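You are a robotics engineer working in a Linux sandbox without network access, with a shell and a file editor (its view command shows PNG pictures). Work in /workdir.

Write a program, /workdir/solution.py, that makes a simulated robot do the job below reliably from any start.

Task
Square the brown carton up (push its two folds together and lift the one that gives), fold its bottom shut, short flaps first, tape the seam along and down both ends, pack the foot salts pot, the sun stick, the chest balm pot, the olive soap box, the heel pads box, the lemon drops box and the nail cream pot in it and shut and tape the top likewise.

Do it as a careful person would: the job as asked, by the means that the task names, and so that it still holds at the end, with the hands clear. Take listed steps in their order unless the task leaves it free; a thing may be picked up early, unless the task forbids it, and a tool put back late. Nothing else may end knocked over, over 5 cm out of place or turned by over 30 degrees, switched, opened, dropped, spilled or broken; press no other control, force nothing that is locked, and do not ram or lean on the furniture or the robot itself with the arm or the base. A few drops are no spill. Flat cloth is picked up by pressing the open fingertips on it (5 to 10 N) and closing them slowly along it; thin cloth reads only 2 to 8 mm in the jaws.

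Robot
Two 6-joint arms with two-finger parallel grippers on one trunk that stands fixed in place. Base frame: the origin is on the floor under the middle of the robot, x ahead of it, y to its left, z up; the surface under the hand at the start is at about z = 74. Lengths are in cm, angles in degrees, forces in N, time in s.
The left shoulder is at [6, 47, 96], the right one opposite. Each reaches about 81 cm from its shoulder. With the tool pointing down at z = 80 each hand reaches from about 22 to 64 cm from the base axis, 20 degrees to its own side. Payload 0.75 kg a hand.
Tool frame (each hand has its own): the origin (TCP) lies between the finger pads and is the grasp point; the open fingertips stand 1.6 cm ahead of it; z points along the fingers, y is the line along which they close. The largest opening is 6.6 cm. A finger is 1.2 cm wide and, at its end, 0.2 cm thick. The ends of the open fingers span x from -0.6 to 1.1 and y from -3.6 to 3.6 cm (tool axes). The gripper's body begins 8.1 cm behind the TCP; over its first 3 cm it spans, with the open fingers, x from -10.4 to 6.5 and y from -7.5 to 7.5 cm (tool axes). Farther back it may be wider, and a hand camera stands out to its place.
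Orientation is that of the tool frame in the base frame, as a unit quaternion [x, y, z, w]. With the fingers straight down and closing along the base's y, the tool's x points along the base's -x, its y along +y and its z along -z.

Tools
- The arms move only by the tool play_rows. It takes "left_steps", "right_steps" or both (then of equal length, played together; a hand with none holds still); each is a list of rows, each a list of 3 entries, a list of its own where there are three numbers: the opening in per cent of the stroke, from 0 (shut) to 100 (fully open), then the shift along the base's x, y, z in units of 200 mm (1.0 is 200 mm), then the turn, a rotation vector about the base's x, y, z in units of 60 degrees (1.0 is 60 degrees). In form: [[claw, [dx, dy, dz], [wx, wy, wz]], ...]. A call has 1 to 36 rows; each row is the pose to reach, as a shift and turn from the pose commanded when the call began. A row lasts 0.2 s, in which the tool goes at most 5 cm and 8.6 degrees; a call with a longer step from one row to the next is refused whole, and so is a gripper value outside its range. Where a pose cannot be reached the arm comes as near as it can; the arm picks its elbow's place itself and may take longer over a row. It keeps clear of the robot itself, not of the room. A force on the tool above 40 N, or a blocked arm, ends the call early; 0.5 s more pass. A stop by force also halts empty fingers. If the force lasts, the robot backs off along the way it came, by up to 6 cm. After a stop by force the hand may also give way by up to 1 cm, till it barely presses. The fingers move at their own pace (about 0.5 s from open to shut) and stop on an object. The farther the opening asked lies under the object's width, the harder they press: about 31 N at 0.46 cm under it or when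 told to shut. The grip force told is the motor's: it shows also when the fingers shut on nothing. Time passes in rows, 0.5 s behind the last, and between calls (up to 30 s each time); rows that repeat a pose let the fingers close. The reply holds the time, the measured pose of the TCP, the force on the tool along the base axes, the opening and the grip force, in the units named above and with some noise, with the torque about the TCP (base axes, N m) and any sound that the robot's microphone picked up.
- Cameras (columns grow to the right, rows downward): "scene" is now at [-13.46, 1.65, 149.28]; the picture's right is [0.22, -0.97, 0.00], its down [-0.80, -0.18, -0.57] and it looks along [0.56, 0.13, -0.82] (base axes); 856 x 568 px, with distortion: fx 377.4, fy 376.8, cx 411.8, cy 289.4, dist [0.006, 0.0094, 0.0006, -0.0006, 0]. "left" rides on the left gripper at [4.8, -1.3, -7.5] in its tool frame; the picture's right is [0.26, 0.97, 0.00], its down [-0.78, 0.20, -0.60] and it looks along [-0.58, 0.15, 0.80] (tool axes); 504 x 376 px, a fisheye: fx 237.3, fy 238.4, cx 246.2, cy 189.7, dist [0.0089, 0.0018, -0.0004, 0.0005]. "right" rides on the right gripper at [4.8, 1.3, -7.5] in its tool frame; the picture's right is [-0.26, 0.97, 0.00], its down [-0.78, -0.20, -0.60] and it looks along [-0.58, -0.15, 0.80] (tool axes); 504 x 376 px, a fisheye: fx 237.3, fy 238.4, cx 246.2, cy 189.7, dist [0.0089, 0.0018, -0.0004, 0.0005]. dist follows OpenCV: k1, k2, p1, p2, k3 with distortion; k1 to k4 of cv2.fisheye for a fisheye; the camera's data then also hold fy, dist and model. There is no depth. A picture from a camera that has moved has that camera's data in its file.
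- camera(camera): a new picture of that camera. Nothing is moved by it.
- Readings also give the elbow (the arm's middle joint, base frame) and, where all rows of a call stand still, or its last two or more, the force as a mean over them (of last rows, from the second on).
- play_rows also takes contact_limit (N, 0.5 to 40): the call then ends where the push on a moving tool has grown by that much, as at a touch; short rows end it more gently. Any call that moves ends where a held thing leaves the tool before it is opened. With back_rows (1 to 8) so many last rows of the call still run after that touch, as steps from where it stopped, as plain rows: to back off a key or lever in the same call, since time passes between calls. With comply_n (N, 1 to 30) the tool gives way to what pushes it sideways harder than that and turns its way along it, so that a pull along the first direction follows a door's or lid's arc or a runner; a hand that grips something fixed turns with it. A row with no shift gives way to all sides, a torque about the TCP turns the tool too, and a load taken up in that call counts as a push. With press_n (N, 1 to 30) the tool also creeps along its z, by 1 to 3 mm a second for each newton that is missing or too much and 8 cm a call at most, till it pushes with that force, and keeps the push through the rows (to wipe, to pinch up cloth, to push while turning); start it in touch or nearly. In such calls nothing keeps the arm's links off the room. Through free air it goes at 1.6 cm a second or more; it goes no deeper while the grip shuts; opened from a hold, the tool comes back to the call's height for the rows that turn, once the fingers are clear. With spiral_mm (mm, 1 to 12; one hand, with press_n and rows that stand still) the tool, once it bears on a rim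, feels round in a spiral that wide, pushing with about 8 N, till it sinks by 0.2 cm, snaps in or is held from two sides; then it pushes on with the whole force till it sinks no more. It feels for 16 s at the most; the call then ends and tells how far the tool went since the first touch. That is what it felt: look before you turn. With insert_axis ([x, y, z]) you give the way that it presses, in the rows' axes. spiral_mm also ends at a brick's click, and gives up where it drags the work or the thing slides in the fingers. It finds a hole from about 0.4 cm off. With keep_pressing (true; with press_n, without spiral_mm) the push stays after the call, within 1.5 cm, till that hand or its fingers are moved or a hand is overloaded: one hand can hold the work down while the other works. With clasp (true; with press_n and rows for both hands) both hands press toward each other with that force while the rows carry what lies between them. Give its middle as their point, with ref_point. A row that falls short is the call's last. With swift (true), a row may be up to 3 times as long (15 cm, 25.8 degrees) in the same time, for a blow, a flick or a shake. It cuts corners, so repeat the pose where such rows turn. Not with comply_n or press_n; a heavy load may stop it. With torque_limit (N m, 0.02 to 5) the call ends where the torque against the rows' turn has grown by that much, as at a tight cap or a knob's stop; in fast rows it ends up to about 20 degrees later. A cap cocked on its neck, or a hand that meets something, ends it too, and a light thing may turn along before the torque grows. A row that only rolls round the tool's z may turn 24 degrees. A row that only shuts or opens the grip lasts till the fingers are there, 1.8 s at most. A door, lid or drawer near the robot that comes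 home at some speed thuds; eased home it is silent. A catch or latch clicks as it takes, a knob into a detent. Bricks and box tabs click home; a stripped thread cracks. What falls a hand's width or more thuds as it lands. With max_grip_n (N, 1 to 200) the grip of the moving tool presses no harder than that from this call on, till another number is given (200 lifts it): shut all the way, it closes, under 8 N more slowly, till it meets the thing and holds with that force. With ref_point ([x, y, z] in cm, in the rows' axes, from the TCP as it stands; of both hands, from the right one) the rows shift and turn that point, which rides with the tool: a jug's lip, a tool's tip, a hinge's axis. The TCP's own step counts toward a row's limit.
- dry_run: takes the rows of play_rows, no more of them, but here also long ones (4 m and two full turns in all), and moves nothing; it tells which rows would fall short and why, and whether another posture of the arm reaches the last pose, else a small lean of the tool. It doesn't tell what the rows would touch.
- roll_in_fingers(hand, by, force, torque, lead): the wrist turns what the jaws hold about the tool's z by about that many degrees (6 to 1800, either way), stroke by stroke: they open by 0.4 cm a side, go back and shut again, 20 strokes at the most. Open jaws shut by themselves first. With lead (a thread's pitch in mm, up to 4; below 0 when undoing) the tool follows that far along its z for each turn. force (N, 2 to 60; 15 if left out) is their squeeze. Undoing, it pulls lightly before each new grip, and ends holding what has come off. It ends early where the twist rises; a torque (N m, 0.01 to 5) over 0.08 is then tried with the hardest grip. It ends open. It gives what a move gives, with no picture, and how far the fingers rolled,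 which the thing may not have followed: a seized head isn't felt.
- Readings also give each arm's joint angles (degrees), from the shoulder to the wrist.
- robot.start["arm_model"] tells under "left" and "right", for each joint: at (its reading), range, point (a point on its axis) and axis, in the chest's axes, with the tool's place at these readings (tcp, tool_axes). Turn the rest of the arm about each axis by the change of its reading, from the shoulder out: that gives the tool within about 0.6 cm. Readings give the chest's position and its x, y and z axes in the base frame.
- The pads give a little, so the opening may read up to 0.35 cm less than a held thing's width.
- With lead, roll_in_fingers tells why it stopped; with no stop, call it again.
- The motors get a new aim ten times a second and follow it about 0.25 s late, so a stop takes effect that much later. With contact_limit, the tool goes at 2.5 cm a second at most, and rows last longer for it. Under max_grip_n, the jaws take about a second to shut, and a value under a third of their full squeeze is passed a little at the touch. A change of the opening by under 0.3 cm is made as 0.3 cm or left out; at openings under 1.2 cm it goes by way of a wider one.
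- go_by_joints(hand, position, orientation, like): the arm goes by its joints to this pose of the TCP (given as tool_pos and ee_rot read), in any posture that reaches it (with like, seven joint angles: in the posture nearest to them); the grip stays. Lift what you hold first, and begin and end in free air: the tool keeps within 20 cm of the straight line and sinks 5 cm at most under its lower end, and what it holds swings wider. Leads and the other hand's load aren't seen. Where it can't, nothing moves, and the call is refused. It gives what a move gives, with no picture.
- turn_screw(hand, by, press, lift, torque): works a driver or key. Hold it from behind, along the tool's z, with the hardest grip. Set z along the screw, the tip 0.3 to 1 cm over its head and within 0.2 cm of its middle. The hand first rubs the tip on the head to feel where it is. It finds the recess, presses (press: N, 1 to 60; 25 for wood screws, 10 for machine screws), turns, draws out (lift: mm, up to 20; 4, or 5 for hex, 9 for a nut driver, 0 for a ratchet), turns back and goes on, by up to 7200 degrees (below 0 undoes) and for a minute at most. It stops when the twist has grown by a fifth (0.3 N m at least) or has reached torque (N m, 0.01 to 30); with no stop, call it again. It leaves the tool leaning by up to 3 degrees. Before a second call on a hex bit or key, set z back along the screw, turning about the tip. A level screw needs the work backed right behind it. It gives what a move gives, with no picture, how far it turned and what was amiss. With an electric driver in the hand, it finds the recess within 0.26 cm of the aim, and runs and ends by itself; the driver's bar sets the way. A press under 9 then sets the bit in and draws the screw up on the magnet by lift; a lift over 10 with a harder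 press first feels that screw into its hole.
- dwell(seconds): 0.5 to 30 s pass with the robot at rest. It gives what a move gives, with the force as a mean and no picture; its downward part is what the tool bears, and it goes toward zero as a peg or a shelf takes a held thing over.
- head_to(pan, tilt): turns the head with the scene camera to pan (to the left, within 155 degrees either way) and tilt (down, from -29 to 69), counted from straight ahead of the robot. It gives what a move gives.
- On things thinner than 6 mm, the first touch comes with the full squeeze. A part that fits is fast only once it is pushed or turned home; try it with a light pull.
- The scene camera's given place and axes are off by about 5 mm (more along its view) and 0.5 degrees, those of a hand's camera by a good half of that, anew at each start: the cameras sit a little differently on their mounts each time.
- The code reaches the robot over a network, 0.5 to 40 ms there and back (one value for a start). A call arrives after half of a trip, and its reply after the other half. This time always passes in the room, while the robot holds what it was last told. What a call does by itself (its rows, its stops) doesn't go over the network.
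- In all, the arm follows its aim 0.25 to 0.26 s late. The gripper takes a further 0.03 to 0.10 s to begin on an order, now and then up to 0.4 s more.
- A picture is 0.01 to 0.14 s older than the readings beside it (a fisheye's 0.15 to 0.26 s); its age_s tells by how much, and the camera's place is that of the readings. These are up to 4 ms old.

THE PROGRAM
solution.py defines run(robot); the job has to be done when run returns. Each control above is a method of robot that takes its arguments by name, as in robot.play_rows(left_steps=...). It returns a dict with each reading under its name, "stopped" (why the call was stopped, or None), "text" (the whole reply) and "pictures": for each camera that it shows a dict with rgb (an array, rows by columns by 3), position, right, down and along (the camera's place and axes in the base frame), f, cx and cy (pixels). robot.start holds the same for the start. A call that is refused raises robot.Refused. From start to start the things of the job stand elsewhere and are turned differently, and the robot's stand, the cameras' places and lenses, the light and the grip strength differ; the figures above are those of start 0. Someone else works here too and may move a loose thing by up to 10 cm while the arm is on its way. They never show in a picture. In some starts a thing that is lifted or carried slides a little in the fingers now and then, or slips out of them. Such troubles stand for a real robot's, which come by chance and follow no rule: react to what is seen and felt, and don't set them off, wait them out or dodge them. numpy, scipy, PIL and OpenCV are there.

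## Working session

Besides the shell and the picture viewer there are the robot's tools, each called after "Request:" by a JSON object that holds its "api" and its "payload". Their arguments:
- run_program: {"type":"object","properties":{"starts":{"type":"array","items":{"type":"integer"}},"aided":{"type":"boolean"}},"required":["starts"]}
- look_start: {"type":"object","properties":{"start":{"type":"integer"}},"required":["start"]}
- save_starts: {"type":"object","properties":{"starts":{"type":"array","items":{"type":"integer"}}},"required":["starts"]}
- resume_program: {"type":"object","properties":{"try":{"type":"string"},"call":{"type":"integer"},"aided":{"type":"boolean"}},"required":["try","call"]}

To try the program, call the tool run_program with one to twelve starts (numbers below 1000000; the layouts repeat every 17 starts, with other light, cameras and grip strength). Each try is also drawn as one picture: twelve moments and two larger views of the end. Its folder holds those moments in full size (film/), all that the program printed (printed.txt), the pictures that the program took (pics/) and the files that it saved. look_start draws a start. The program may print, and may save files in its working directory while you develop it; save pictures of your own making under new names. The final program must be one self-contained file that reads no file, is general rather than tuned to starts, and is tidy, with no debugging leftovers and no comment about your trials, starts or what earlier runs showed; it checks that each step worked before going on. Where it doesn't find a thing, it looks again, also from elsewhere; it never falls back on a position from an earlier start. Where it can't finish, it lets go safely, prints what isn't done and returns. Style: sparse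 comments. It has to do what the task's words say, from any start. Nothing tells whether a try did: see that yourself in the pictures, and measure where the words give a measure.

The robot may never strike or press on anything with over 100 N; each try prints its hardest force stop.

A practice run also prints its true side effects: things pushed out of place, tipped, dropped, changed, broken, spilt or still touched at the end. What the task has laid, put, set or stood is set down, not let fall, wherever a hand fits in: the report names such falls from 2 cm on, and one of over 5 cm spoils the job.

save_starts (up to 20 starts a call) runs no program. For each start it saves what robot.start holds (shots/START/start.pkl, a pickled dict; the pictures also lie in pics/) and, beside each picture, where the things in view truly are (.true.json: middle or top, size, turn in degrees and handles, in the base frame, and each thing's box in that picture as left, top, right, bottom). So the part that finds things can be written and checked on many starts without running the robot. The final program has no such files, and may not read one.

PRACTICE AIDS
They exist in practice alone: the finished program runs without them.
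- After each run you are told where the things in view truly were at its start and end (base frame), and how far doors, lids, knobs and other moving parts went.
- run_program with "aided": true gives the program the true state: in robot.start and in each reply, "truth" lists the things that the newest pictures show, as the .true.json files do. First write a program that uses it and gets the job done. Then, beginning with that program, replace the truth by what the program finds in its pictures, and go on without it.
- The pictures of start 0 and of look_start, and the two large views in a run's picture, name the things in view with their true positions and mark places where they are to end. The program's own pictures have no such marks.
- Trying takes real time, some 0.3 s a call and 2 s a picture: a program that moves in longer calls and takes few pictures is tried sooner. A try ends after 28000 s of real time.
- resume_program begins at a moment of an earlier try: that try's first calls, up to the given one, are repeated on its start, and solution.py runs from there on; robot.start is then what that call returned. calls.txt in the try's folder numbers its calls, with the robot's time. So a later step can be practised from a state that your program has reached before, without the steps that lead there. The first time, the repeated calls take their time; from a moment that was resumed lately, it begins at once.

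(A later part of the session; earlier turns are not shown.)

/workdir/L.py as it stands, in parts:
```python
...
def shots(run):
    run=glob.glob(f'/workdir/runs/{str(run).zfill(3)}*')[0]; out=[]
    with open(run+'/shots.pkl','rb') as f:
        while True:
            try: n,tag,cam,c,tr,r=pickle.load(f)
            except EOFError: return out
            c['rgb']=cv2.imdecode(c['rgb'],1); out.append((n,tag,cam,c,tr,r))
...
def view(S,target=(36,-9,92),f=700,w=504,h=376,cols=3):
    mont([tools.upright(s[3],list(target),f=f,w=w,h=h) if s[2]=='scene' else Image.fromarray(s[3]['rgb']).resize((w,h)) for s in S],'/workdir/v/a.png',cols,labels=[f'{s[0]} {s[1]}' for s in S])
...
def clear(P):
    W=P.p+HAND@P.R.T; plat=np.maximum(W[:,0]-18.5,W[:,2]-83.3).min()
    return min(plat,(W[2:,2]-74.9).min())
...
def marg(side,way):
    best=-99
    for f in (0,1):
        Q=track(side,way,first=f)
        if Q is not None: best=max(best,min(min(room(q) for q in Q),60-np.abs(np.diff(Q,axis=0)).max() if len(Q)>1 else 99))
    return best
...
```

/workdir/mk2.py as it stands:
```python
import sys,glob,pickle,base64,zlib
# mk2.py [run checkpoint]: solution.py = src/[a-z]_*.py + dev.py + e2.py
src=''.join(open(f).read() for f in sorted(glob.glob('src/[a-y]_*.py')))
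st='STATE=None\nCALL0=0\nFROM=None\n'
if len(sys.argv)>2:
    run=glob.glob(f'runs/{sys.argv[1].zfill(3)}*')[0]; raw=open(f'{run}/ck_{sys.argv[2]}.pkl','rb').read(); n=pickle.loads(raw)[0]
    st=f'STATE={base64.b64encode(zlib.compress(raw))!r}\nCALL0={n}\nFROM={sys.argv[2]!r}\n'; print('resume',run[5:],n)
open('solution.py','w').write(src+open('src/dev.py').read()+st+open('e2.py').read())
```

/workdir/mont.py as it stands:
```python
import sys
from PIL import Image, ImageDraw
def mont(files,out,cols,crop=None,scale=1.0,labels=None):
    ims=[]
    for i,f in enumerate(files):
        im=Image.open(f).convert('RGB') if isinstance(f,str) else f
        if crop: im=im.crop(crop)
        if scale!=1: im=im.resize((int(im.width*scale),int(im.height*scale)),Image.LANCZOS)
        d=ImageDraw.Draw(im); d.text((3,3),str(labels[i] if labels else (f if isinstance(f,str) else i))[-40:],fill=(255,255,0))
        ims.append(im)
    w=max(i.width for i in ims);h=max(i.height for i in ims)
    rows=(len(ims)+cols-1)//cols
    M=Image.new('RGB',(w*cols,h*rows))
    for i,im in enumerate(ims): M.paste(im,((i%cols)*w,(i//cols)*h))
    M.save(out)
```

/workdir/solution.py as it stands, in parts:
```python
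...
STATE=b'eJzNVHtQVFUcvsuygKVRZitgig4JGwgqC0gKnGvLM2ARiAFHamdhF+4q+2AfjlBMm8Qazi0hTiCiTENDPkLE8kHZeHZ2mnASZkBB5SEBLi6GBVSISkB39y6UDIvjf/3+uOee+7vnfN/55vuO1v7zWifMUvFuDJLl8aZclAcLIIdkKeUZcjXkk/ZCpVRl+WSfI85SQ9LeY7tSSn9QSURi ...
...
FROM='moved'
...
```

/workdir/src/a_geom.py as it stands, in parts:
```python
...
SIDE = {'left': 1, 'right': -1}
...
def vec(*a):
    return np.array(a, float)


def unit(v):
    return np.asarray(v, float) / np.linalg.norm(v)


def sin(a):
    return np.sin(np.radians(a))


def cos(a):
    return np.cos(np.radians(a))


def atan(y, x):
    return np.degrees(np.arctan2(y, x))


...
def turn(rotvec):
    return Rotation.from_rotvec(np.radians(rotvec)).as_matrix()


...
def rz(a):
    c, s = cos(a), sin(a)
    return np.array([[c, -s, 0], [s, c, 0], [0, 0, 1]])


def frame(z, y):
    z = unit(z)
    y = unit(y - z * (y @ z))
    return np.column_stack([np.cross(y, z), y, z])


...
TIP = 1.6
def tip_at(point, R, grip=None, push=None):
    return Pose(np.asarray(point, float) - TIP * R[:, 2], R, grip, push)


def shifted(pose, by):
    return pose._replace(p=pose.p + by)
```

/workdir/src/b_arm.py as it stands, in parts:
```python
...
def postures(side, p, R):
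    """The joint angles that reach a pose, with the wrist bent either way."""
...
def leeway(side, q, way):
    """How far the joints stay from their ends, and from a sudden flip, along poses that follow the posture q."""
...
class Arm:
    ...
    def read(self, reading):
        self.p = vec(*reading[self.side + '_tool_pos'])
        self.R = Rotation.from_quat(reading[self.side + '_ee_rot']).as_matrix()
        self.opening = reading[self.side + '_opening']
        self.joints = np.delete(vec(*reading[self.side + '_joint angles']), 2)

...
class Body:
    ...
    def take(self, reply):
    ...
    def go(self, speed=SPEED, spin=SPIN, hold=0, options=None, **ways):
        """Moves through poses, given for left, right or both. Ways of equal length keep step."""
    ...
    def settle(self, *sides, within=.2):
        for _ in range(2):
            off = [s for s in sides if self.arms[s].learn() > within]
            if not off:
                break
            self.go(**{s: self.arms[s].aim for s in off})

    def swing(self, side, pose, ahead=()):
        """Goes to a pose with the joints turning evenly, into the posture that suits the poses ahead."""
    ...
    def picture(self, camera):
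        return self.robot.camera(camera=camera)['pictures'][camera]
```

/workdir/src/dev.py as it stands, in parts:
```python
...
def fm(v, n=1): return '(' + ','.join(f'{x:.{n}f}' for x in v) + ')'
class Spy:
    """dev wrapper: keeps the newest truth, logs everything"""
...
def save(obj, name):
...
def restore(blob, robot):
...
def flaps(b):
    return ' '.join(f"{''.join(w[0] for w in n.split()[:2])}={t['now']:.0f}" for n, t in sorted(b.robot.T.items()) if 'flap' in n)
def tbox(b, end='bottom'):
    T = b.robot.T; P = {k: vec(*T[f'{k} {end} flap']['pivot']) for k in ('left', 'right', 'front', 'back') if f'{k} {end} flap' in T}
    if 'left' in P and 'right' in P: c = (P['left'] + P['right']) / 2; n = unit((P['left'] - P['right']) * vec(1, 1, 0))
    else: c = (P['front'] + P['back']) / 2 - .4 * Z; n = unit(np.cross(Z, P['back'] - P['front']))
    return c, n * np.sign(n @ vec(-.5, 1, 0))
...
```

```bash
cd /workdir; cat runs/025*/printed.txt | cut -c1-200; tail -n 32 runs/025*/solution.py
```

```text
[free] t106.0 r:d(0.3,0.3,-0.5) F(9,4,1) o3.3 | a=82  C[30.4, -1.7, 87.5] y-89.0 t90
{'left': array([38. ,  8.6, 92.2]), 'right': array([ 38.1, -13.8,  92.2])}
 left min (32,11,88,22,44,81) max (45,24,108,67,52,124)
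 right min (25,7,98,25,46,76) max (40,18,113,66,54,116)
[at45] t118.0 l:d(-0.2,0.6,0.0) F(-6,7,0) o0.0 r:d(0.2,-0.2,0.1) F(-6,-6,3) o0.0 | a=43 lb=4 rb=3 C[31.8, -1.4, 87.5] y-55.0 t90
  rest bb=-0 fb=-1 lb=1 rb=1
[at95] t124.5 l:d(0.0,0.2,0.9) F(-6,6,4) o0.0 r:d(0.6,-0.3,0.6) F(-4,-5,5) o0.0 | a=36 bb=-3 fb=-2 lb=5 rb=5 C[30.9, -1.5, 87.5] y-45.0 t90
  rest bb=-1 fb=-1 lb=1 rb=1
[at95] t131.0 l:d(-0.0,0.6,0.3) F(-6,6,-1) o0.0 r:d(-0.1,-0.1,-0.1) F(-7,-6,1) o0.0 | a=47  C[32.9, -5.4, 87.5] y-32.0 t90
[held] t146.6 l:d(0.0,0.5,0.3) F(-3,3,0) o0.0 r:d(0.1,-0.0,-0.1) F(-3,-4,2) o0.0 | a=47  C[32.9, -5.3, 87.5] y-32.0 t90
  rest bb=-1 fb=1 lb=0 rb=1
[at120] t153.9 l:d(-0.2,-0.0,1.1) F(-6,5,7) o0.0 r:d(-0.1,0.9,1.5) F(-8,-4,12) o0.0 | a=54  C[36.3, -7.7, 87.5] y-19.0 t90
  rest bb=-1 fb=1 lb=-0 rb=1
[at145] t161.8 l:d(-0.0,-0.7,2.1) F(4,-4,16) o0.0 r:d(0.0,0.3,0.5) F(-1,-0,6) o0.0 | a=64  C[38.7, -9.6, 87.5] y-16.0 t90
  rest bb=-1 fb=1 lb=-1 lt=0 rb=1
[at145] t170.3 l:d(-0.2,0.3,0.5) F(0,-0,3) o0.0 r:d(0.0,0.2,0.3) F(2,0,3) o0.0 | a=60  C[39.6, -9.0, 87.5] y-8.0 t90
[held] t185.9 l:d(-0.3,0.3,0.2) F(-0,0,1) o0.0 r:d(-0.1,0.1,-0.0) F(-1,-0,2) o0.0 | a=60  C[39.6, -9.0, 87.5] y-8.0 t90
  rest bb=0 fb=1 ft=1 lb=-1 rb=1
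def chk(h,way,tag=''):
    Q=[ik(h,p,R) for p,R,g in way]
    if any(q is None for q in Q): print(tag,h,'UNREACHABLE',[i for i,q in enumerate(Q) if q is None]); return
    Q=np.array(Q); print(tag,h,'min',fm(Q.min(0),0),'max',fm(Q.max(0),0))
def run(robot):
    b=Bot(robot); b.pic('scene'); b.grip['right']=0
    c0=A(41.5,-6.5,82.55); B0=np.column_stack([[0,-1,0],[0,0,1],[-1,0,0]]).astype(float)
    psi=math.radians(30)
    R0=frame([math.cos(psi),math.sin(psi),0],[0,0,-1]); p0=tcp([33.3,-9,90.0],R0)
    po,Ro=B0.T@(p0-c0),B0.T@R0
    corners=np.array([[i*11.2,j*7.7,k*12.7] for i in(-1,1) for j in(-1,1) for k in(-1,1)])
    def at(tip,yaw,clear,xy=(38,-3)):
        B=Rz(yaw)@Ry(tip)@B0; c=A(*xy,74.9+clear-(corners@B.T)[:,2].min())
        return (c+B@po,B@Ro,0)
    b.go(right=[at(90,y,3) for y in range(-30,1,5)],v=1.5,w=6)
    b.go(right=[at(90,0,-0.5)],v=.7,hold=1)
    p,R=b.cmd['right']; b.go(right=[(p,R,50)],hold=2); b.go(right=[(p-8*R[:,2],R,50),(p-8*R[:,2]+A(-4,-14,0),R,50)],v=2); b.pic('scene'); say(b,'free',('right',))
    T=truth(b); W={h:A(*T[h+' bottom flap']['pivot']) for h in SIDE}; print(W)
    def hand(h,a,r,off=0.6):
        k=SIDE[h]; t=math.radians(a); s=math.radians(np.interp(a,[0,90,135],[35,50,65]))
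        R=frame([0,-k*math.cos(s),-math.sin(s)],[-k,0,0])
        tip=W[h]+r*A(0,-k*math.sin(t),math.cos(t))+off*A(0,k*math.cos(t),math.sin(t))
        return (tcp(tip,R),R,0)
    rad=lambda a: np.interp(a,[0,60,100,135],[5.5,5.5,4.2,3.5])
    both=lambda L,**k: b.go(left=[hand('left',*a) for a in L],right=[hand('right',*a) for a in L],**k)
    for h in SIDE: chk(h,[hand(h,a,rad(a)) for a in range(0,136,5)])
    b.go(**{h:jway(b,h,hand(h,0,7,5)) for h in SIDE},v=4)
    a0=0
    for a1,hold in ((45,0),(95,0),(95,15),(120,0),(145,0),(145,15)):
        both([(a,rad(a)) for a in np.linspace(a0,a1,int((a1-a0)/7)+2)],v=1,hold=2); b.pic('scene'); say(b,f'at{a1}')
        if hold: b.last=robot.dwell(seconds=hold); say(b,'held')
        both([(a,rad(a),1.5) for a in np.linspace(a1,0,8)],v=2,hold=2); b.pic('scene'); print('  rest',flaps(b))
```

```bash
cd /workdir; cat runs/024*/printed.txt | cut -c1-200; tail -n 22 runs/024*/solution.py; for r in 026 027 031; do echo; cat runs/$r*/printed.txt | cut -c1-170 | head -24; done
```

```text
 right min (37,3,87,-132,38,-29) max (76,24,135,14,75,74)
[pre] t87.3 r:d(0.1,-0.8,0.9) F(-0,-4,5) o4.0 | a=83  C[41.5, -5.6, 75.1] y-90.0 t0
[at] t88.8 r:d(0.0,-0.7,0.7) F(-3,-6,4) o4.0 | a=83  C[41.5, -5.6, 75.1] y-90.0 t0
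[pinch] t90.3 r:d(0.0,-0.5,0.7) F(-3,-5,6) o0.3 | a=83  C[41.6, -5.6, 75.2] y-90.0 t0
[45] t94.3 r:d(-0.0,-0.7,-0.6) F(-2,-2,-5) o0.2 | a=82  C[34.6, -4.9, 85.7] y-104.0 t45
[90] t96.7 r:d(0.0,-0.6,0.6) F(-3,-2,-0) o0.2 | a=82 bb=-2 C[33.8, -2.2, 89.6] y-119.0 t87
[yaw] t99.6 r:d(-0.2,-0.6,0.2) F(-5,-7,-4) o0.2 | a=82 bb=-2 C[40.4, 1.0, 89.2] y-178.0 t86
[down] t101.4 r:d(0.0,-0.4,1.1) F(1,2,5) o0.2 | a=82  C[40.8, 1.7, 87.7] y-179.0 t90
[free] t104.5 r:d(0.0,-0.5,-0.6) F(1,1,-5) o3.3 | a=82  C[40.7, 1.7, 87.5] y-179.0 t90
{'back bottom flap': ([39.0, -13.5, 96.4], 0.9), 'right bottom flap': ([28.6, -6.2, 96.0], 0.0), 'back wall': ([39.0, -13.6, 87.5], 97.8), 'right wall': ([28.6, -6.2, 87.5], 82.2), 'front bottom flap'
    b=Bot(robot); b.pic('scene')
    c0=A(41.5,-6.5,82.55); B0=np.column_stack([[0,-1,0],[0,0,1],[-1,0,0]]).astype(float)
    psi=math.radians(30)
    for sg in (1,-1):
        R=frame([math.cos(psi),math.sin(psi),0],[0,0,sg]); p=tcp([33.3,-9,90.0],R)
        if R[1,0]<0: R0,p0=R,p
    po,Ro=B0.T@(p0-c0),B0.T@R0
    corners=np.array([[i*11.2,j*7.7,k*12.7] for i in(-1,1) for j in(-1,1) for k in(-1,1)])
    def at(tip,yaw,clear,xy=(40,-6)):
        B=Rz(yaw)@Ry(tip)@B0; c=A(*xy,74.9+clear-(corners@B.T)[:,2].min())
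        return (c+B@po,B@Ro,0)
    chk('right',[at(t,-t/3,3) for t in range(0,91,5)]+[at(90,y,3) for y in range(-35,-91,-5)])
    pr=b.pose('right')[0]
    b.go(right=[(pr+A(-5,-3,8),None,60)]); b.go(right=jway(b,'right',(p0-8*R0[:,2]+A(0,-8,8),R0,60))+[(p0-7*R0[:,2],R0,60)],v=3); say(b,'pre',('right',))
    b.go(right=[(p0,R0,60)],v=1.5); say(b,'at',('right',))
    b.go(right=[(p0,R0,0)],hold=3); b.pic('scene'); say(b,'pinch',('right',))
    b.go(right=[at(0,0,3,c0[:2])]+[at(t,-t/3,3) for t in range(5,46,5)],v=1.5,w=6); b.pic('scene'); say(b,'45',('right',))
    b.go(right=[at(t,-t/3,3) for t in range(50,91,5)],v=1.5,w=6); b.pic('scene'); say(b,'90',('right',))
    b.go(right=[at(90,y,3) for y in range(-35,-91,-5)],v=1.5,w=6); b.pic('scene'); say(b,'yaw',('right',))
    b.go(right=[at(90,-90,-0.5)],v=.7,hold=1); b.pic('scene'); say(b,'down',('right',))
    p,R=b.cmd['right']; b.go(right=[(p,R,50)],hold=2); b.go(right=[(p-8*R[:,2],R,50)],v=2); b.pic('scene'); say(b,'free',('right',))
    print({n:(t['centre'],t.get('now')) for n,t in truth(b).items() if 'wall' in n or 'flap' in n})

[ 0.   -0.87  0.5 ] [ 54.49  14.47  92.1   22.13  50.42 133.76]
[held] t117.8 l:d(-0.2,0.1,0.6) F(0,-1,4) o0.2 r:d(-0.1,0.1,0.2) F(4,2,-1) o0.0 | a=79 fb=4 C[30.6, -1.8, 87.6] y-83.0 t90
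[at25] t120.7 l:d(0.4,0.4,0.6) F(1,3,5) o0.2 r:d(0.2,-0.9,0.3) F(-6,-10,-2) o0.0 | a=75 fb=4 rb=3 C[31.3, -1.5, 87.5] y-80.0 t90
  rest 75.2 bb=1 fb=4 lb=1 rb=2
[at50] t126.0 l:d(0.7,0.6,0.5) F(1,3,4) o0.3 r:d(-0.6,-0.4,0.3) F(-7,-8,1) o0.0 | a=72 fb=4 rb=3 C[31.8, -1.3, 87.5] y-78.0 t90
  rest 74.9 bb=1 fb=4 lb=1 rb=1
[at95] t132.5 l:d(1.3,0.9,0.5) F(4,3,5) o0.3 r:d(-0.4,-0.4,0.7) F(-9,-10,6) o0.0 | a=69 fb=5 rb=2 C[32.5, -0.9, 87.5] y-76.0 t90
  rest 74.8 bb=1 fb=4 lb=1 rb=-1
[at95] t139.0 l:d(1.1,0.8,0.5) F(3,2,3) o0.3 r:d(-0.9,0.2,0.6) F(-9,-5,2) o0.0 | a=69 fb=6 C[32.3, -1.1, 87.5] y-76.0 t90
[held] t154.6 l:d(1.1,0.8,0.5) F(3,2,4) o0.3 r:d(-0.7,0.2,0.6) F(-6,-4,2) o0.0 | a=69 fb=6 C[32.3, -1.1, 87.5] y-76.0 t90
  rest 73.3 bb=1 fb=4 lb=0 rb=-0
[at120] t161.9 l:d(1.1,0.8,0.5) F(2,2,3) o0.3 r:d(-1.0,0.0,0.5) F(-10,-8,2) o0.0 | a=68 fb=5 C[32.3, -1.1, 87.5] y-76.0 t90
  rest 72.8 bb=1 fb=4 ft=0 lb=0 rb=-0
[at145] t169.8 l:d(1.1,0.8,0.5) F(3,2,4) o0.3 r:d(-1.1,0.5,1.0) F(-5,-2,5) o0.0 | a=68 fb=5 rb=2 C[32.3, -1.1, 87.5] y-76.0 t90
  rest 72.8 bb=1 fb=4 ft=0 lb=0 rb=-0
[at145] t178.3 l:d(1.1,0.8,0.5) F(2,1,2) o0.3 r:d(-1.0,0.4,0.9) F(-3,-1,4) o0.0 | a=68 fb=5 C[32.4, -1.1, 87.5] y-76.0 t90
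[held] t193.8 l:d(1.1,0.8,0.5) F(3,2,3) o0.3 r:d(-1.0,0.3,0.7) F(-4,-1,4) o0.0 | a=68 fb=5 C[32.4, -1.1, 87.5] y-76.0 t90
  rest 73.0 bb=1 fb=4 ft=0 lb=0 rb=-0

[-1.  0.  0.] [54.46 43.99 42.27 18.07 69.54 51.75]
[at] t115.4 r:d(0.6,-1.3,-1.6) F(14,18,2) o6.6 | a=82  C[30.4, -1.7, 87.5] y-89.0 t90
   M [-0.25, 0.05, 0.07] tool tilt 26.481976610572467
[pinch] t117.0 r:d(0.2,-0.8,-1.2) F(12,16,2) o0.3 | a=88 lb=23 C[30.9, -3.7, 87.7] y-84.0 t90
   M [-0.42, 0.11, 0.01] tool tilt 26.95344161477832
[30] t118.3 r:d(0.2,-0.9,-1.0) F(11,16,4) o0.3 | a=87 lb=24 C[31.0, -4.9, 87.6] y-84.0 t90
   M [-0.45, 0.12, 0.03] tool tilt 27.06483836714061
[45] t120.5 r:d(0.2,-0.8,-0.7) F(8,12,2) o0.3 | a=86 lb=40 C[31.0, -5.1, 87.5] y-84.0 t90
   M [-0.39, 0.28, 0.13] tool tilt 42.44811065757557
[60] t122.6 r:d(0.9,-1.1,0.8) F(5,5,10) o0.4 | a=87 lb=50 C[31.3, -5.4, 88.0] y-85.0 t90
   M [-2.16, -0.81, 0.1] tool tilt 58.1196321899338
[open] t124.6 r:d(0.1,-0.7,0.8) F(2,6,6) o6.6 | a=87 lb=23 C[30.6, -6.4, 87.7] y-81.0 t90
   M [-0.78, -0.7, 0.07] tool tilt 58.69628909005023
[free] t127.3 r:d(0.4,-1.0,-1.2) F(0,-0,-5) o6.6 | a=86 lb=23 C[30.6, -6.3, 87.5] y-81.0 t90
   M [0.22, -0.12, -0.16] tool tilt 42.07493529540916

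1(0.1,-0.5,0.8) left min (47,-6,113,82,18,43) max (52,16,128,123,22,160)
1(-0.1,0.5,0.8) right min (19,12,96,62,61,57) max (30,26,108,71,74,162)
-1(-0.1,0.5,-0.8) left min (47,-6,113,82,18,-137) max (52,16,128,123,22,-20)
-1(0.1,-0.5,-0.8) right min (19,12,96,62,61,-123) max (30,26,108,71,74,-18)
[(4.5, -2, 4.5, 0, 6.6)] t224.2 l:d(0.0,-0.2,1.8) F(1,-3,7) o6.6 r:d(-0.3,0.1,1.5) F(2,0,8) o6.6 | a=87 lb=106 rb=112 C[32.7, -4.1, 87.5] y-74.0 t90
[(4.5, -2, 4.5, 55, 6.6)] t227.4 l:d(-0.6,-0.2,2.0) F(-2,4,10) o6.6 r:d(-0.3,0.5,2.0) F(-2,1,11) o6.5 | a=87 fb=27 lb=96 rb=99 C[31.4, -4.4, 87.4] y-74.0 t90
[(4.5, -2, 4.5, 95, 6.6)] t229.9 l:d(-0.2,-0.0,1.5) F(-3,4,9) o6.5 r:d(-0.1,0.3,1.7) F(-6,-2,10) o6.5 | a=87 fb=53 lb=96 rb=100 C[31.4, -4.4, 87.5] y-74.0 t90
[(4.5, -2, 4.5, 95, 2.8)] t231.7 l:d(0.2,-0.0,1.6) F(3,-5,6) o2.7 r:d(-0.2,1.0,2.8) F(2,3,14) o4.0 | a=89 fb=68 lb=96 rb=95 C[30.6, -5.2, 87.6] y-72.0 t90
[(-3, 3, 4.5, 95, 5)] t235.0 l:d(0.0,-0.2,0.2) F(7,-7,-3) o5.0 r:d(-0.1,0.1,-0.5) F(6,3,-3) o4.9 | a=92 fb=33 lb=82 rb=88 C[34.0, -10.7, 87.5] y-76.0 t90
```

```bash
cd /workdir; cat > e2.py <<'E'
def yawn(y): return vec(-sin(y),cos(y),0)
def corner(k,cc,yaw,p,out=0,F=0,g=5,sy=1):
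    n=yawn(yaw); m=np.cross(n,Z); d=k*unit(n+m)
    return tip_at(cc+k*(11.4*n+7.9*m)+(out-g/2+.6*sin(p))*d,frame(-d*cos(p)-Z*sin(p),sy*np.cross(d,Z)),g,(-k*F*unit(11.4*n+7.9*m),TIP*Z))
def run(robot):
    robot=Spy(robot); b=restore(STATE,robot); b.picture('scene')
    def rep(tag):
        b.picture('scene'); T=robot.T; B=np.column_stack([n,np.cross(n,Z),Z])
        print(robot.n,tag,[fm((a.p-a.aim.p)) for a in (b.left,b.right)],b.left.opening,[T[k+' bottom flap']['pivot'][2] for k in ('left','right','front','back') if k+' bottom flap' in T],*b.sounds); b.sounds=[]
    c,n=tbox(b); yaw=atan(-n[0],n[1]); cc=c-5.5*Z
    W=lambda cc,*a,**kw:{h:corner(k,cc,yaw,*a,**kw) for h,k in SIDE.items()}
    b.go(right=shifted(b.right.aim,3*Z),left=shifted(b.left.aim,vec(0,3,4)))
    for h,p in W(cc+12*Z,35,6).items(): b.swing(h,p,[W(cc,30)[h]])
    b.go(**W(cc,30,4)); b.settle('left','right'); b.picture('left'); b.picture('right')
    for p,F in ((30,8),(15,8)):
        b.go(**W(cc,p,2)); b.go(**W(cc,p,0),speed=.6,hold=1); rep('touch')
        b.go(**W(cc,p,0,F),speed=.6,hold=2); rep('clasp')
        for u in (1.5,4): b.go(**W(cc+u*Z,p,0,F),speed=.5); rep(u)
        b.take(robot.dwell(seconds=3)); rep('wait')
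        b.go(**W(cc,p,0,F),speed=.5); b.go(**W(cc,p,2)); rep('off')
E
cat > k13.py <<'E'
from L import *
exec(open('e2.py').read())
for sy in (1,-1):
  for p in (15,30): print(sy,p,[(round(marg(h,[corner(k,vec(37.7,-10.4,86.7),48,p,sy=sy)])),corner(k,vec(37.7,-10.4,86.7),48,p,sy=sy).R[2,0].round(1),round(clear(corner(k,vec(37.7,-10.4,86.7),48,p,sy=sy)),1)) for h,k in SIDE.items()])
E
python3 k13.py; python3 mk2.py 57 moved
```

```text
1 15 [(36, np.float64(-1.0), np.float64(7.9)), (30, np.float64(-1.0), np.float64(7.9))]
1 30 [(43, np.float64(-0.9), np.float64(8.0)), (42, np.float64(-0.9), np.float64(10.7))]
-1 15 [(36, np.float64(1.0), np.float64(4.5)), (38, np.float64(1.0), np.float64(4.5))]
-1 30 [(43, np.float64(0.9), np.float64(8.0)), (46, np.float64(0.9), np.float64(8.1))]
resume 057_start3 282
```

Request:
{"api": "resume_program", "payload": {"try": "057_start3", "call": 282, "aided": true}}

```text
start 3: the program ran to its end; ended at 502 s after 38 calls; force stops 0; side effects: none; picture: runs/059_start3/film.png
truly, at the start (base frame, cm): foot salts pot middle [63.8, 16.5, 77.7], turned -75.0 degrees; brown carton inside top [36.1, 1.3, 82.7], turned -88.0 degrees; sun stick middle [45.9, -31.3, 78.8], turned -70.0 degrees; chest balm pot middle [45.6, 22.1, 77.0], turned -33.0 degrees; olive soap box middle [37.2, 29.0, 78.6], turned -160.0 degrees; heel pads box middle [58.2, -21.8, 78.4], turned 118.0 degrees; lemon drops box middle [31.8, -27.7, 77.9], turned 34.0 degrees; nail cream pot middle [31.4, 22.3, 77.4], turned 12.0 degrees; brown carton back bottom flap middle [32.2, -13.8, 76.0], turned to 0.0 degrees (shut 90.0, open 0.0); brown carton back wall middle [41.1, -13.5, 76.0], turned to 178.0 degrees (shut 90.0, open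 0.0); packing board middle [40.8, -6.1, 74.4], turned -88.0 degrees; brown carton front bottom flap middle [31.7, 1.2, 75.1], turned to 0.0 degrees (shut 90.0, open 0.0); brown carton back top flap middle [50.0, -13.3, 76.0], turned to 0.0 degrees (shut 90.0, open 0.0); brown carton left bottom flap middle [32.0, 4.7, 75.7], turned to 0.0 degrees (shut 90.0, open 0.0); brown carton left wall middle [40.5, 4.9, 75.7], turned to 2.0 degrees (shut 90.0, open 0.0); brown carton front top flap middle [49.5, 1.7, 75.1], turned to 0.0 degrees (shut 90.0, open 0.0)
truly, at the end (base frame, cm): brown carton middle [32.4, -16.3, 87.5], turned -43.0 degrees; foot salts pot middle [63.8, 16.5, 77.7], turned -75.0 degrees; brown carton inside top [37.6, -10.6, 92.0], turned -43.0 degrees; sun stick middle [46.0, -32.1, 78.8], turned -70.0 degrees; chest balm pot middle [46.4, 21.0, 77.0], turned -30.0 degrees; olive soap box middle [37.5, 28.2, 78.6], turned -160.0 degrees; heel pads box middle [58.3, -22.7, 78.4], turned 118.0 degrees; lemon drops box middle [32.0, -28.7, 77.9], turned 32.0 degrees; nail cream pot middle [31.7, 21.5, 77.4], turned 11.0 degrees; brown carton right wall middle [46.1, -18.4, 87.5], turned to 87.4 degrees (shut 90.0, open 0.0); brown carton left wall middle [29.6, -3.2, 87.5], turned to 87.4 degrees (shut 90.0, open 0.0); brown carton left bottom flap middle [32.3, -5.9, 92.2], turned to 89.8 degrees (shut 90.0, open 0.0); brown carton right top flap middle [46.1, -18.4, 79.0], turned to -0.0 degrees (shut 90.0, open 0.0); brown carton back wall middle [43.3, -5.4, 87.5], turned to 92.6 degrees (shut 90.0, open 0.0); brown carton left top flap middle [29.6, -3.3, 79.0], turned to 0.0 degrees (shut 90.0, open 0.0); brown carton front bottom flap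 middle [35.0, -13.4, 92.6], turned to 90.0 degrees (shut 90.0, open 0.0)
truly, parts that move: brown carton back bottom flap turns from 90 (shut) to 0 (open) degrees: 0 at the start, 0 to 90.2 on the way, 90.1 at the end; brown carton back wall turns from 90 (shut) to 0 (open) degrees: 178 at the start, 92.6 to 178 on the way, 92.6 at the end; brown carton front bottom flap turns from 90 (shut) to 0 (open) degrees: 0 at the start, 0 to 90.1 on the way, 90 at the end; brown carton back top flap turns from 90 (shut) to 0 (open) degrees: 0 at the start, 0 to 0 on the way, 0 at the end; brown carton left bottom flap turns from 90 (shut) to 0 (open) degrees: 0 at the start, 0 to 89.9 on the way, 89.8 at the end; brown carton left wall turns from 90 (shut) to 0 (open) degrees: 2 at the start, 2 to 87.4 on the way, 87.4 at the end; brown carton front top flap turns from 90 (shut) to 0 (open) degrees: 0 at the start, 0 to 0 on the way, 0 at the end; brown carton right bottom flap turns from 90 (shut) to 0 (open) degrees: 89.9 at the start, 89.9 to 89.9 on the way, 89.9 at the end
295 touch ['(0.1,0.1,-0.0)', '(0.3,0.0,0.3)'] 5.0 [92.2, 92.6]
297 clasp ['(0.2,-0.5,0.6)', '(0.4,0.0,0.5)'] 5.08 [92.7, 92.8]
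299 1.5 ['(0.1,-0.6,0.7)', '(0.3,-0.0,0.1)'] 5.07 [94.1, 94.1]
301 4 ['(-0.0,-0.6,0.5)', '(0.1,-0.1,0.1)'] 5.08 [96.4, 96.5]
303 wait ['(-0.0,-0.6,0.6)', '(0.0,-0.1,0.3)'] 5.08 [96.6, 96.6]
STOP 305 stopped in row 1 (left hand): the held thing left the tool; the commanded pose i
306 off ['(0.0,0.0,0.0)', '(0.0,0.0,0.0)'] 5.0 [92.2, 92.6]
309 touch ['(0.4,0.0,1.0)', '(0.5,-0.1,0.8)'] 5.0 [92.2, 92.6]
311 clasp ['(0.8,-0.6,1.7)', '(1.0,-0.5,0.8)'] 5.03 [92.8, 92.8, 93.1]
313 1.5 ['(0.7,-0.8,1.9)', '(1.0,-0.5,0.6)'] 5.05 [94.5, 94.3, 94.6]
315 4 ['(0.3,-0.7,1.8)', '(0.7,-0.4,0.7)'] 5.03 [96.9, 96.9, 97.0]
317 wait ['(0.2,-0.7,1.7)', '(0.7,-0.4,0.7)'] 5.03 [96.9, 96.9, 97.0]
STOP 319 stopped in row 1 (right hand): the held thing left the tool; the commanded pose 
320 off ['(0.0,0.0,0.0)', '(0.0,0.0,0.0)'] 5.0 [92.2, 92.6]
```

```bash
cd /workdir; cat > k13.py <<'E'
from L import *
def boxframe(yaw): n=yawn(yaw); return np.column_stack([n,np.cross(n,Z),Z])
def cup(k,c,B,p,sy,g=5,out=0,j=1):
    n,m,u=B.T; d=k*unit(n+j*m)
    return tip_at(c+k*(11.4*n+j*7.9*m)+(out-g/2+.6*abs(sin(p)))*d,frame(-d*cos(p)-u*sin(p),sy*np.cross(d,u)),g)
D=unit(vec(11.4,7.9,0))
def best(h,w):
    return max([(leeway(h,q,w[1:]),i) for i,q in enumerate(postures(h,*w[0][:2]))] or [(-99,0)])
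res=[]
for sg in (1,-1):
  for p0,p1 in ((20,30),(30,40),(15,45)):
    for y1 in (48,60,69):
      for c1 in (vec(37,-4,0),vec(37,-10,0)):
        way=[]
        for t in np.linspace(0,1,25):
            r=180*t; c=vec(37.7,-10.4,0)*(1-t)+c1*t; c[2]=np.interp(t,(0,.15,.85,1),(87,93,93,80))
            way.append((c,boxframe(48+(y1-48)*t*t)@turn(sg*r*D),(p0 if t<.5 else p1)*cos(r)))
        o=[max((*best(h,[cup(k,*w,sy) for w in way]),sy,round(min(clear(cup(k,*w,sy)) for w in way),1)) for sy in (1,-1)) for h,k in SIDE.items()]
        res.append((round(min(o[0][0],o[1][0])),sg,p0,p1,y1,c1,[tuple(np.round(x,1)) for x in o]))
for r in sorted(res,key=lambda r:-r[0])[:14]: print(*r[:6],np.array(r[6]).ravel())
for y0 in (-10,0,10):
  for p in (25,35,45):
    for c0 in (vec(37,-4,81),vec(37,4,81)):
        way=[(c0*(1-t)+vec(38,-10,81)*t,boxframe(y0+(46-y0)*t),p) for t in np.linspace(0,1,8)]
        print(y0,p,c0,np.array([max((*best(h,[cup(k,*w,sy) for w in way]),sy,round(min(clear(cup(k,*w,sy)) for w in way),1)) for sy in (1,-1)) for h,k in SIDE.items()]).round().ravel())
E
python3 k13.py
```

```text
26 -1 20 30 48 [ 37. -10.   0.] [26.1  1.  -1.   3.9 29.7  0.   1.   1.4]
26 -1 30 40 48 [ 37. -10.   0.] [26.1  1.  -1.   4.2 34.7  0.   1.   3.9]
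26 -1 30 40 60 [ 37. -10.   0.] [26.1  1.  -1.   2.4 27.2  0.   1.   3.9]
26 -1 15 45 60 [ 37. -10.   0.] [26.1  1.   1.   1.1 26.8  0.   1.   5.2]
23 -1 20 30 48 [37. -4.  0.] [22.7  1.  -1.   3.9 27.9  0.   1.   1.4]
23 -1 30 40 48 [37. -4.  0.] [22.7  1.  -1.   4.2 32.4  0.   1.   3.9]
23 -1 30 40 60 [37. -4.  0.] [22.6  1.  -1.   2.4 24.3  0.   1.   3.9]
23 -1 15 45 48 [37. -4.  0.] [22.7  1.  -1.   3.8 26.8  0.   1.   5.2]
23 -1 15 45 48 [ 37. -10.   0.] [22.7  1.  -1.   3.8 26.8  0.   1.   5.2]
23 -1 15 45 60 [37. -4.  0.] [22.6  1.  -1.   2.7 26.4  0.   1.   5.2]
23 -1 15 45 69 [ 37. -10.   0.] [26.1  1.   1.  -0.4 23.2  0.   1.   5.2]
22 -1 20 30 60 [ 37. -10.   0.] [26.1  1.  -1.   0.8 22.   0.   1.   1.4]
21 -1 30 40 69 [ 37. -10.   0.] [26.1  1.   1.  -0.6 20.6  0.   1.   3.9]
20 1 15 45 48 [37. -4.  0.] [29.1  1.   1.   5.  20.2  0.  -1.   4.8]
-10 25 [37. -4. 81.] [-99.   0.   1.   4.  29.   1.   1.  -2.]
-10 25 [37.  4. 81.] [-6.  0.  1.  4. 35.  1.  1. -2.]
-10 35 [37. -4. 81.] [-99.   0.   1.   6.  31.   1.   1.  -0.]
-10 35 [37.  4. 81.] [ 3.  0.  1.  6. 39.  1.  1. -0.]
-10 45 [37. -4. 81.] [-99.   0.   1.   8.  35.   1.   1.   0.]
-10 45 [37.  4. 81.] [ 9.  0.  1.  8. 38.  1.  1.  0.]
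0 25 [37. -4. 81.] [ 1.  1.  1.  4. 30.  1.  1. -0.]
0 25 [37.  4. 81.] [10.  0.  1.  4. 35.  1.  1. -0.]
0 35 [37. -4. 81.] [ 7.  1.  1.  6. 32.  1.  1.  1.]
0 35 [37.  4. 81.] [15.  1.  1.  6. 36.  1.  1.  1.]
0 45 [37. -4. 81.] [11.  1.  1.  8. 30.  1.  1.  2.]
0 45 [37.  4. 81.] [20.  1.  1.  8. 21.  1.  1.  2.]
10 25 [37. -4. 81.] [14.  1.  1.  4. 31.  1.  1.  1.]
10 25 [37.  4. 81.] [19.  1.  1.  4. 35.  1.  1.  1.]
10 35 [37. -4. 81.] [18.  1.  1.  6. 34.  1.  1.  2.]
10 35 [37.  4. 81.] [24.  1.  1.  6. 40.  1.  1.  2.]
10 45 [37. -4. 81.] [22.  1.  1.  8. 37.  1.  1.  3.]
10 45 [37.  4. 81.] [28.  1.  1.  8. 26.  1.  1.  3.]
```

```bash
cd /workdir; cat > e2.py <<'E'
def boxframe(yaw): return np.column_stack([vec(-sin(yaw),cos(yaw),0),vec(cos(yaw),sin(yaw),0),Z])
def cup(k,c,B,p,sy,g=5,out=0,F=0,j=1):
    n,m,u=B.T; d=k*unit(n+j*m)
    return tip_at(c+k*(11.4*n+j*7.9*m)+(out-2.5+.6*abs(sin(p)))*d,frame(-d*cos(p)-u*sin(p),sy*np.cross(d,u)),g,(-k*F*unit(11.4*n+j*7.9*m),TIP*Z))
def poke(k,c,B,q,z,p=50,lean=0):
    n,m,u=B.T; R=turn(k*lean*n)@frame(-k*n*cos(p)-Z*sin(p),-k*m); return tip_at(c+k*q*m+z*Z,R,0)
def run(robot):
    robot=Spy(robot); b=restore(STATE,robot); b.picture('scene')
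    def rep(tag):
        b.picture('scene'); t=robot.T.get('brown carton',{}); print(robot.n,tag,[fm(a.p-a.aim.p) for a in (b.left,b.right)],' '.join(f for f in flaps(b).split() if f[1]=='t'),t.get('centre'),t.get('yaw'),t.get('tilt'),*b.sounds); b.sounds=[]
    def both(way,**kw): return b.go(**{h:[w[h] for w in way] for h in SIDE},**kw)
    if FROM=='moved':
        c,n=tbox(b); yaw=atan(-n[0],n[1]); cc=c-6.5*Z; B=boxframe(yaw); D=unit(vec(11.4,7.9,0))
        W=lambda cc,B,p,**kw:{h:cup(k,cc,B,p,-k,**kw) for h,k in SIDE.items()}
        pts=np.array([(i*11.4,j*7.9,z) for i in (1,-1) for j in (1,-1) for z in (-10.8,7.1)]); way=[]
        for t in np.linspace(0,1,37):
            r=180*t; Bt=boxframe(yaw+(62-yaw)*t*t)@turn(-r*D); ct=cc*(1-t)+vec(38,-7,0)*t; ct[2]=74.9+2.5-(pts@Bt.T)[:,2].min()
            way.append(W(ct,Bt,(30 if t<.5 else 38)*cos(r),F=8))
        b.go(right=shifted(b.right.aim,3*Z),left=shifted(b.left.aim,vec(0,3,4)))
        for h,p in W(cc+12*Z,B,35,out=6).items(): b.swing(h,p,[w[h] for w in way])
        b.go(**W(cc,B,30,out=4)); b.settle('left','right'); both([W(cc,B,30,out=1.5),W(cc,B,30),W(cc,B,30,F=8)],speed=.7,hold=1); rep('clasp')
        both(way[:13]); rep(60); both(way[13:25]); rep(120); both(way[25:]); rep(180)
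        ct[2]-=2.7; both([W(ct,Bt,-38,F=8),W(ct,Bt,-38,F=2)],speed=.6); rep('down'); both([W(ct,Bt,-38,g=6.5),W(ct,Bt,-38,g=6.5,out=4.5)],speed=1.5); both([W(ct+14*Z,Bt,-38,g=6.5,out=5)]); rep('free'); save(b,'turned')
    c,n=tbox(b,'top'); B=boxframe(atan(-n[0],n[1])); print(c,n)
    P=lambda q,z,**kw:{h:poke(k,c,B,q,z,**kw) for h,k in SIDE.items()}
    arc=lambda a,r=6:P(7.7+r*sin(a)-.6*cos(a),.3+r*cos(a)+.6*sin(a))
    for h,p in P(5,14).items(): b.swing(h,p,[arc(0)[h],arc(110)[h]])
    b.settle('left','right'); b.go(**P(5,6.3)); b.settle('left','right'); rep('in')
    for a0,a1 in ((0,15),(15,45),(45,90),(90,120)):
        both([arc(a) for a in np.arange(a0,a1+1,15)],speed=.8,hold=1); rep(a1)
        if a1 in (45,90): both([arc(a) for a in np.arange(a1,-1,-15)]); rep('rest'); both([arc(a) for a in np.arange(0,a1+1,15)])
    both([arc(a) for a in np.arange(a1,-1,-15)]); b.go(**P(5,14)); rep('rest'); save(b,'opened')
E
python3 mk2.py 57 moved
```

```text
resume 057_start3 282
```

Request:
{"api": "resume_program", "payload": {"try": "057_start3", "call": 282, "aided": true}}

```text
start 3: the program crashed; ended at 489 s after 20 calls; force stops 0; side effects: none; picture: runs/060_start3/film.png
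truly, at the start (base frame, cm): foot salts pot middle [63.8, 16.5, 77.7], turned -75.0 degrees; brown carton inside top [36.1, 1.3, 82.7], turned -88.0 degrees; sun stick middle [45.9, -31.3, 78.8], turned -70.0 degrees; chest balm pot middle [45.6, 22.1, 77.0], turned -33.0 degrees; olive soap box middle [37.2, 29.0, 78.6], turned -160.0 degrees; heel pads box middle [58.2, -21.8, 78.4], turned 118.0 degrees; lemon drops box middle [31.8, -27.7, 77.9], turned 34.0 degrees; nail cream pot middle [31.4, 22.3, 77.4], turned 12.0 degrees; brown carton back bottom flap middle [32.2, -13.8, 76.0], turned to 0.0 degrees (shut 90.0, open 0.0); brown carton back wall middle [41.1, -13.5, 76.0], turned to 178.0 degrees (shut 90.0, open 0.0); packing board middle [40.8, -6.1, 74.4], turned -88.0 degrees; brown carton front bottom flap middle [31.7, 1.2, 75.1], turned to 0.0 degrees (shut 90.0, open 0.0); brown carton back top flap middle [50.0, -13.3, 76.0], turned to 0.0 degrees (shut 90.0, open 0.0); brown carton left bottom flap middle [32.0, 4.7, 75.7], turned to 0.0 degrees (shut 90.0, open 0.0); brown carton left wall middle [40.5, 4.9, 75.7], turned to 2.0 degrees (shut 90.0, open 0.0); brown carton front top flap middle [49.5, 1.7, 75.1], turned to 0.0 degrees (shut 90.0, open 0.0)
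truly, at the end (base frame, cm): brown carton middle [46.1, -8.0, 80.1], turned -103.0 degrees; foot salts pot middle [63.8, 16.5, 77.7], turned -75.0 degrees; sun stick middle [46.0, -32.1, 78.8], turned -70.0 degrees; chest balm pot middle [46.4, 21.0, 77.0], turned -30.0 degrees; olive soap box middle [37.5, 28.2, 78.6], turned -160.0 degrees; heel pads box middle [58.3, -22.7, 78.4], turned 118.0 degrees; lemon drops box middle [32.0, -28.7, 77.9], turned 32.0 degrees; nail cream pot middle [31.7, 21.5, 77.4], turned 11.0 degrees; brown carton right top flap middle [36.1, -17.6, 88.6], turned to -0.0 degrees (shut 90.0, open 0.0); brown carton left top flap middle [40.9, 4.3, 88.6], turned to 0.0 degrees (shut 90.0, open 0.0); brown carton front top flap middle [46.1, -8.0, 89.0], turned to 0.5 degrees (shut 90.0, open 0.0); brown carton back top flap middle [31.4, -5.4, 89.0], turned to 6.3 degrees (shut 90.0, open 0.0); brown carton right wall middle [36.1, -17.6, 80.1], turned to 87.4 degrees (shut 90.0, open 0.0); brown carton left wall middle [40.9, 4.3, 80.1], turned to 87.4 degrees (shut 90.0, open 0.0); brown carton back wall middle [31.0, -5.3, 80.1], turned to 92.6 degrees (shut 90.0, open 0.0); brown carton right bottom flap middle [36.8, -13.8, 75.5], turned to 89.9 degrees (shut 90.0, open 0.0)
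truly, parts that move: brown carton back bottom flap turns from 90 (shut) to 0 (open) degrees: 0 at the start, 0 to 90.2 on the way, 90.2 at the end; brown carton back wall turns from 90 (shut) to 0 (open) degrees: 178 at the start, 92.6 to 178 on the way, 92.6 at the end; brown carton front bottom flap turns from 90 (shut) to 0 (open) degrees: 0 at the start, 0 to 90.1 on the way, 90.1 at the end; brown carton back top flap turns from 90 (shut) to 0 (open) degrees: 0 at the start, 0 to 6.3 on the way, 6.3 at the end; brown carton left bottom flap turns from 90 (shut) to 0 (open) degrees: 0 at the start, 0 to 89.9 on the way, 89.9 at the end; brown carton left wall turns from 90 (shut) to 0 (open) degrees: 2 at the start, 2 to 87.4 on the way, 87.4 at the end; brown carton front top flap turns from 90 (shut) to 0 (open) degrees: 0 at the start, 0 to 0.5 on the way, 0.5 at the end; brown carton right bottom flap turns from 90 (shut) to 0 (open) degrees: 89.9 at the start, 89.9 to 89.9 on the way, 89.9 at the end
291 clasp ['(0.4,-0.3,0.8)', '(0.4,-0.0,0.3)'] lt=0 rt=-0 [32.8, -15.9, 87.7] -46.0 89
293 60 ['(1.4,0.4,0.5)', '(-0.2,0.5,-0.0)'] lt=0 rt=-0 [37.7, -13.3, 100.3] -63.0 135
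295 120 ['(0.1,-0.5,0.5)', '(-0.2,0.0,-0.1)'] lt=0 rt=-0 [44.1, -11.0, 96.0] -97.0 129
297 180 ['(0.9,-0.5,1.4)', '(0.1,0.0,0.1)'] bt=6 lt=0 rt=-0 [45.6, -8.1, 81.9] -103.0 81
299 down ['(0.8,-0.3,0.9)', '(0.2,0.2,0.3)'] bt=6 lt=0 rt=-0 [46.1, -8.0, 80.1] -102.0 88
302 free ['(-0.2,0.0,-0.3)', '(0.3,0.5,-0.3)'] bt=6 ft=0 lt=0 rt=-0 [46.1, -8.0, 80.1] -103.0 90
[38.5  -6.65 84.8 ] [0.21 0.98 0.  ]
Traceback (most recent call last):
  File "solution.py", line 403, in run
    for h,p in P(5,14).items(): b.swing(h,p,[arc(0)[h],arc(110)[h]])
                                ~~~~~~~^^^^^^^^^^^^^^^^^^^^^^^^^^^^^
  File "solution.py", line 298, in swing
    raise Failed(f'the {side} arm does not reach {pose.p.round()}')
<run_path>.Failed: the left arm does not reach [ 44.  -7. 100.]
```

```bash
cd /workdir; python3 - <<'E'
from L import *
S=shots(60)
view(S[1:7],target=(38,-7,86),f=700)
E
cat > k13.py <<'E'
from L import *
exec(open('e2.py').read())
def best(h,w):
    return round(max([leeway(h,q,w[1:]) for q in postures(h,*w[0][:2])] or [-99]))
for c in (vec(38.5,-6.6,84.8),vec(38,-2,84.8)):
 for yaw in (-12,0,12):
  B=boxframe(yaw)
  for p in (50,60,70):
    P=lambda k,q,z:poke(k,c,B,q,z,p)
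    print(c,yaw,p,[(best(h,[P(k,5,12)]),best(h,[P(k,7.1,6.3)]+[P(k,7.7+6*sin(a),.3+6*cos(a)) for a in range(0,121,15)])) for h,k in SIDE.items()])
E
python3 k13.py
```

```text
[38.5 -6.6 84.8] -12 50 [(12, -99), (46, 46)]
[38.5 -6.6 84.8] -12 60 [(-99, -99), (32, 25)]
[38.5 -6.6 84.8] -12 70 [(-99, -99), (24, 14)]
[38.5 -6.6 84.8] 0 50 [(28, -99), (61, 52)]
[38.5 -6.6 84.8] 0 60 [(11, -99), (50, 51)]
[38.5 -6.6 84.8] 0 70 [(-99, -99), (40, 35)]
[38.5 -6.6 84.8] 12 50 [(34, 15), (58, 52)]
[38.5 -6.6 84.8] 12 60 [(26, 8), (57, 53)]
[38.5 -6.6 84.8] 12 70 [(-99, -99), (54, 52)]
[38.  -2.  84.8] -12 50 [(30, -99), (38, 38)]
[38.  -2.  84.8] -12 60 [(24, -99), (25, 17)]
[38.  -2.  84.8] -12 70 [(-99, -99), (19, 10)]
[38.  -2.  84.8] 0 50 [(37, 13), (56, 47)]
[38.  -2.  84.8] 0 60 [(32, 6), (43, 43)]
[38.  -2.  84.8] 0 70 [(18, -99), (34, 29)]
[38.  -2.  84.8] 12 50 [(42, 23), (53, 48)]
[38.  -2.  84.8] 12 60 [(31, 19), (51, 48)]
[38.  -2.  84.8] 12 70 [(25, 12), (48, 46)]
```

View /workdir/v/a.png

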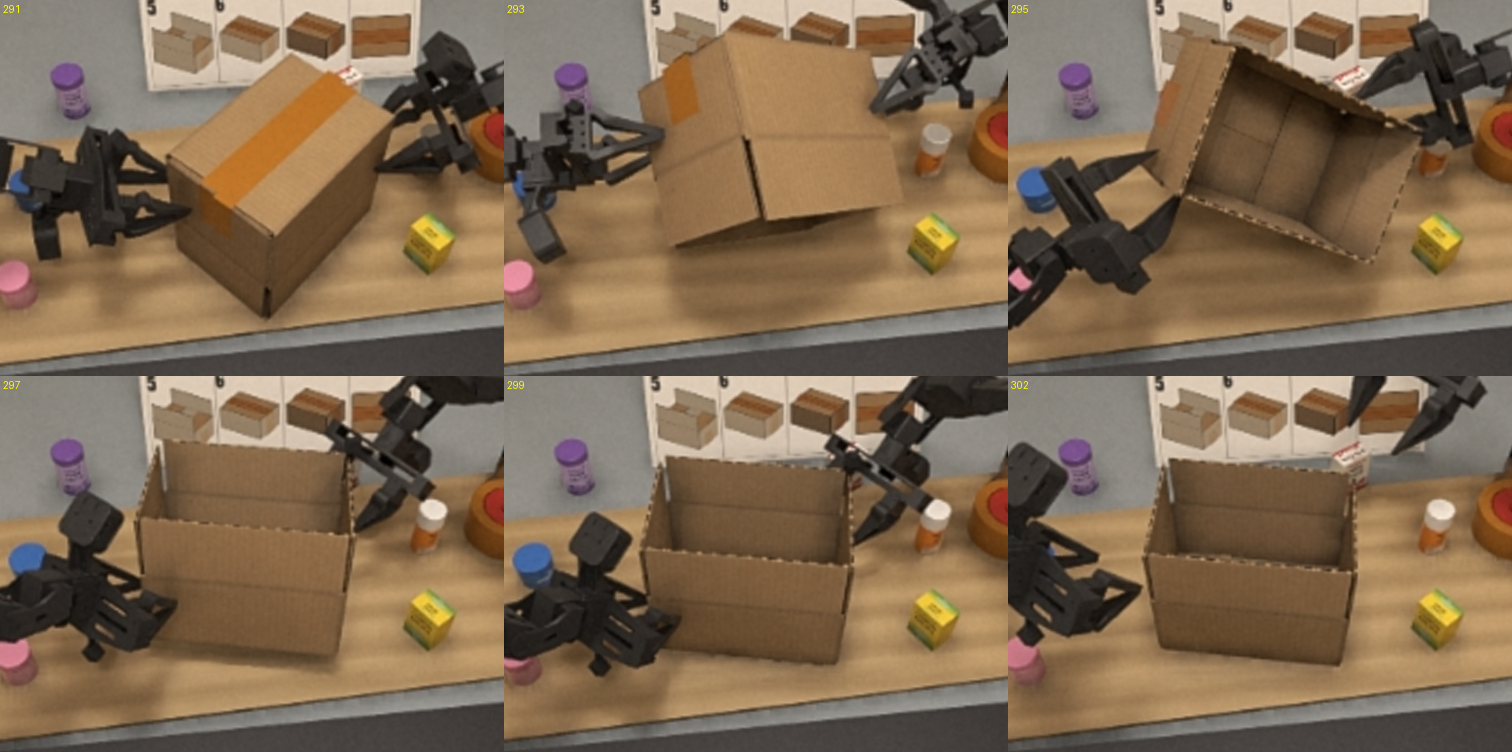

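```bash
cd /workdir; python3 - <<'E'
s=open('e2.py').read()
s=s.replace("""def poke(k,c,B,q,z,p=50,lean=0):
    n,m,u=B.T; R=turn(k*lean*n)@frame(-k*n*cos(p)-Z*sin(p),-k*m); return""","""def poke(k,c,B,q,z,p=45,az=25):
    n,m,u=B.T; R=rz(az*(k>0))@frame(-k*n*cos(p)-Z*sin(p),k*m); return""").replace("P(5,14)","P(5,12)")
open('e2.py','w').write(s)
E
cat > k13.py <<'E'
from L import *
exec(open('e2.py').read())
def best(h,w):
    return round(max([leeway(h,q,w[1:]) for q in postures(h,*w[0][:2])] or [-99]))
c=vec(38.5,-6.6,84.8); B=boxframe(-12)
for az in (0,25,40):
  for p in (40,45,50):
    P=lambda k,q,z:poke(k,c,B,q,z,p,az)
    print(az,p,[(best(h,[P(k,5,12),P(k,7.1,6.3)]+[P(k,7.7+6*sin(a),.3+6*cos(a)) for a in range(0,121,15)]),P(k,0,0).R[2,0].round(1)) for h,k in SIDE.items()])
E
python3 k13.py; python3 mk2.py 60 turned
```

```text
0 40 [(-99, np.float64(-0.8)), (47, np.float64(-0.8))]
0 45 [(-99, np.float64(-0.7)), (39, np.float64(-0.7))]
0 50 [(-99, np.float64(-0.6)), (46, np.float64(-0.6))]
25 40 [(9, np.float64(-0.8)), (47, np.float64(-0.8))]
25 45 [(6, np.float64(-0.7)), (39, np.float64(-0.7))]
25 50 [(-99, np.float64(-0.6)), (46, np.float64(-0.6))]
40 40 [(14, np.float64(-0.8)), (47, np.float64(-0.8))]
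40 45 [(11, np.float64(-0.7)), (39, np.float64(-0.7))]
40 50 [(7, np.float64(-0.6)), (46, np.float64(-0.6))]
resume 060_start3 302
```

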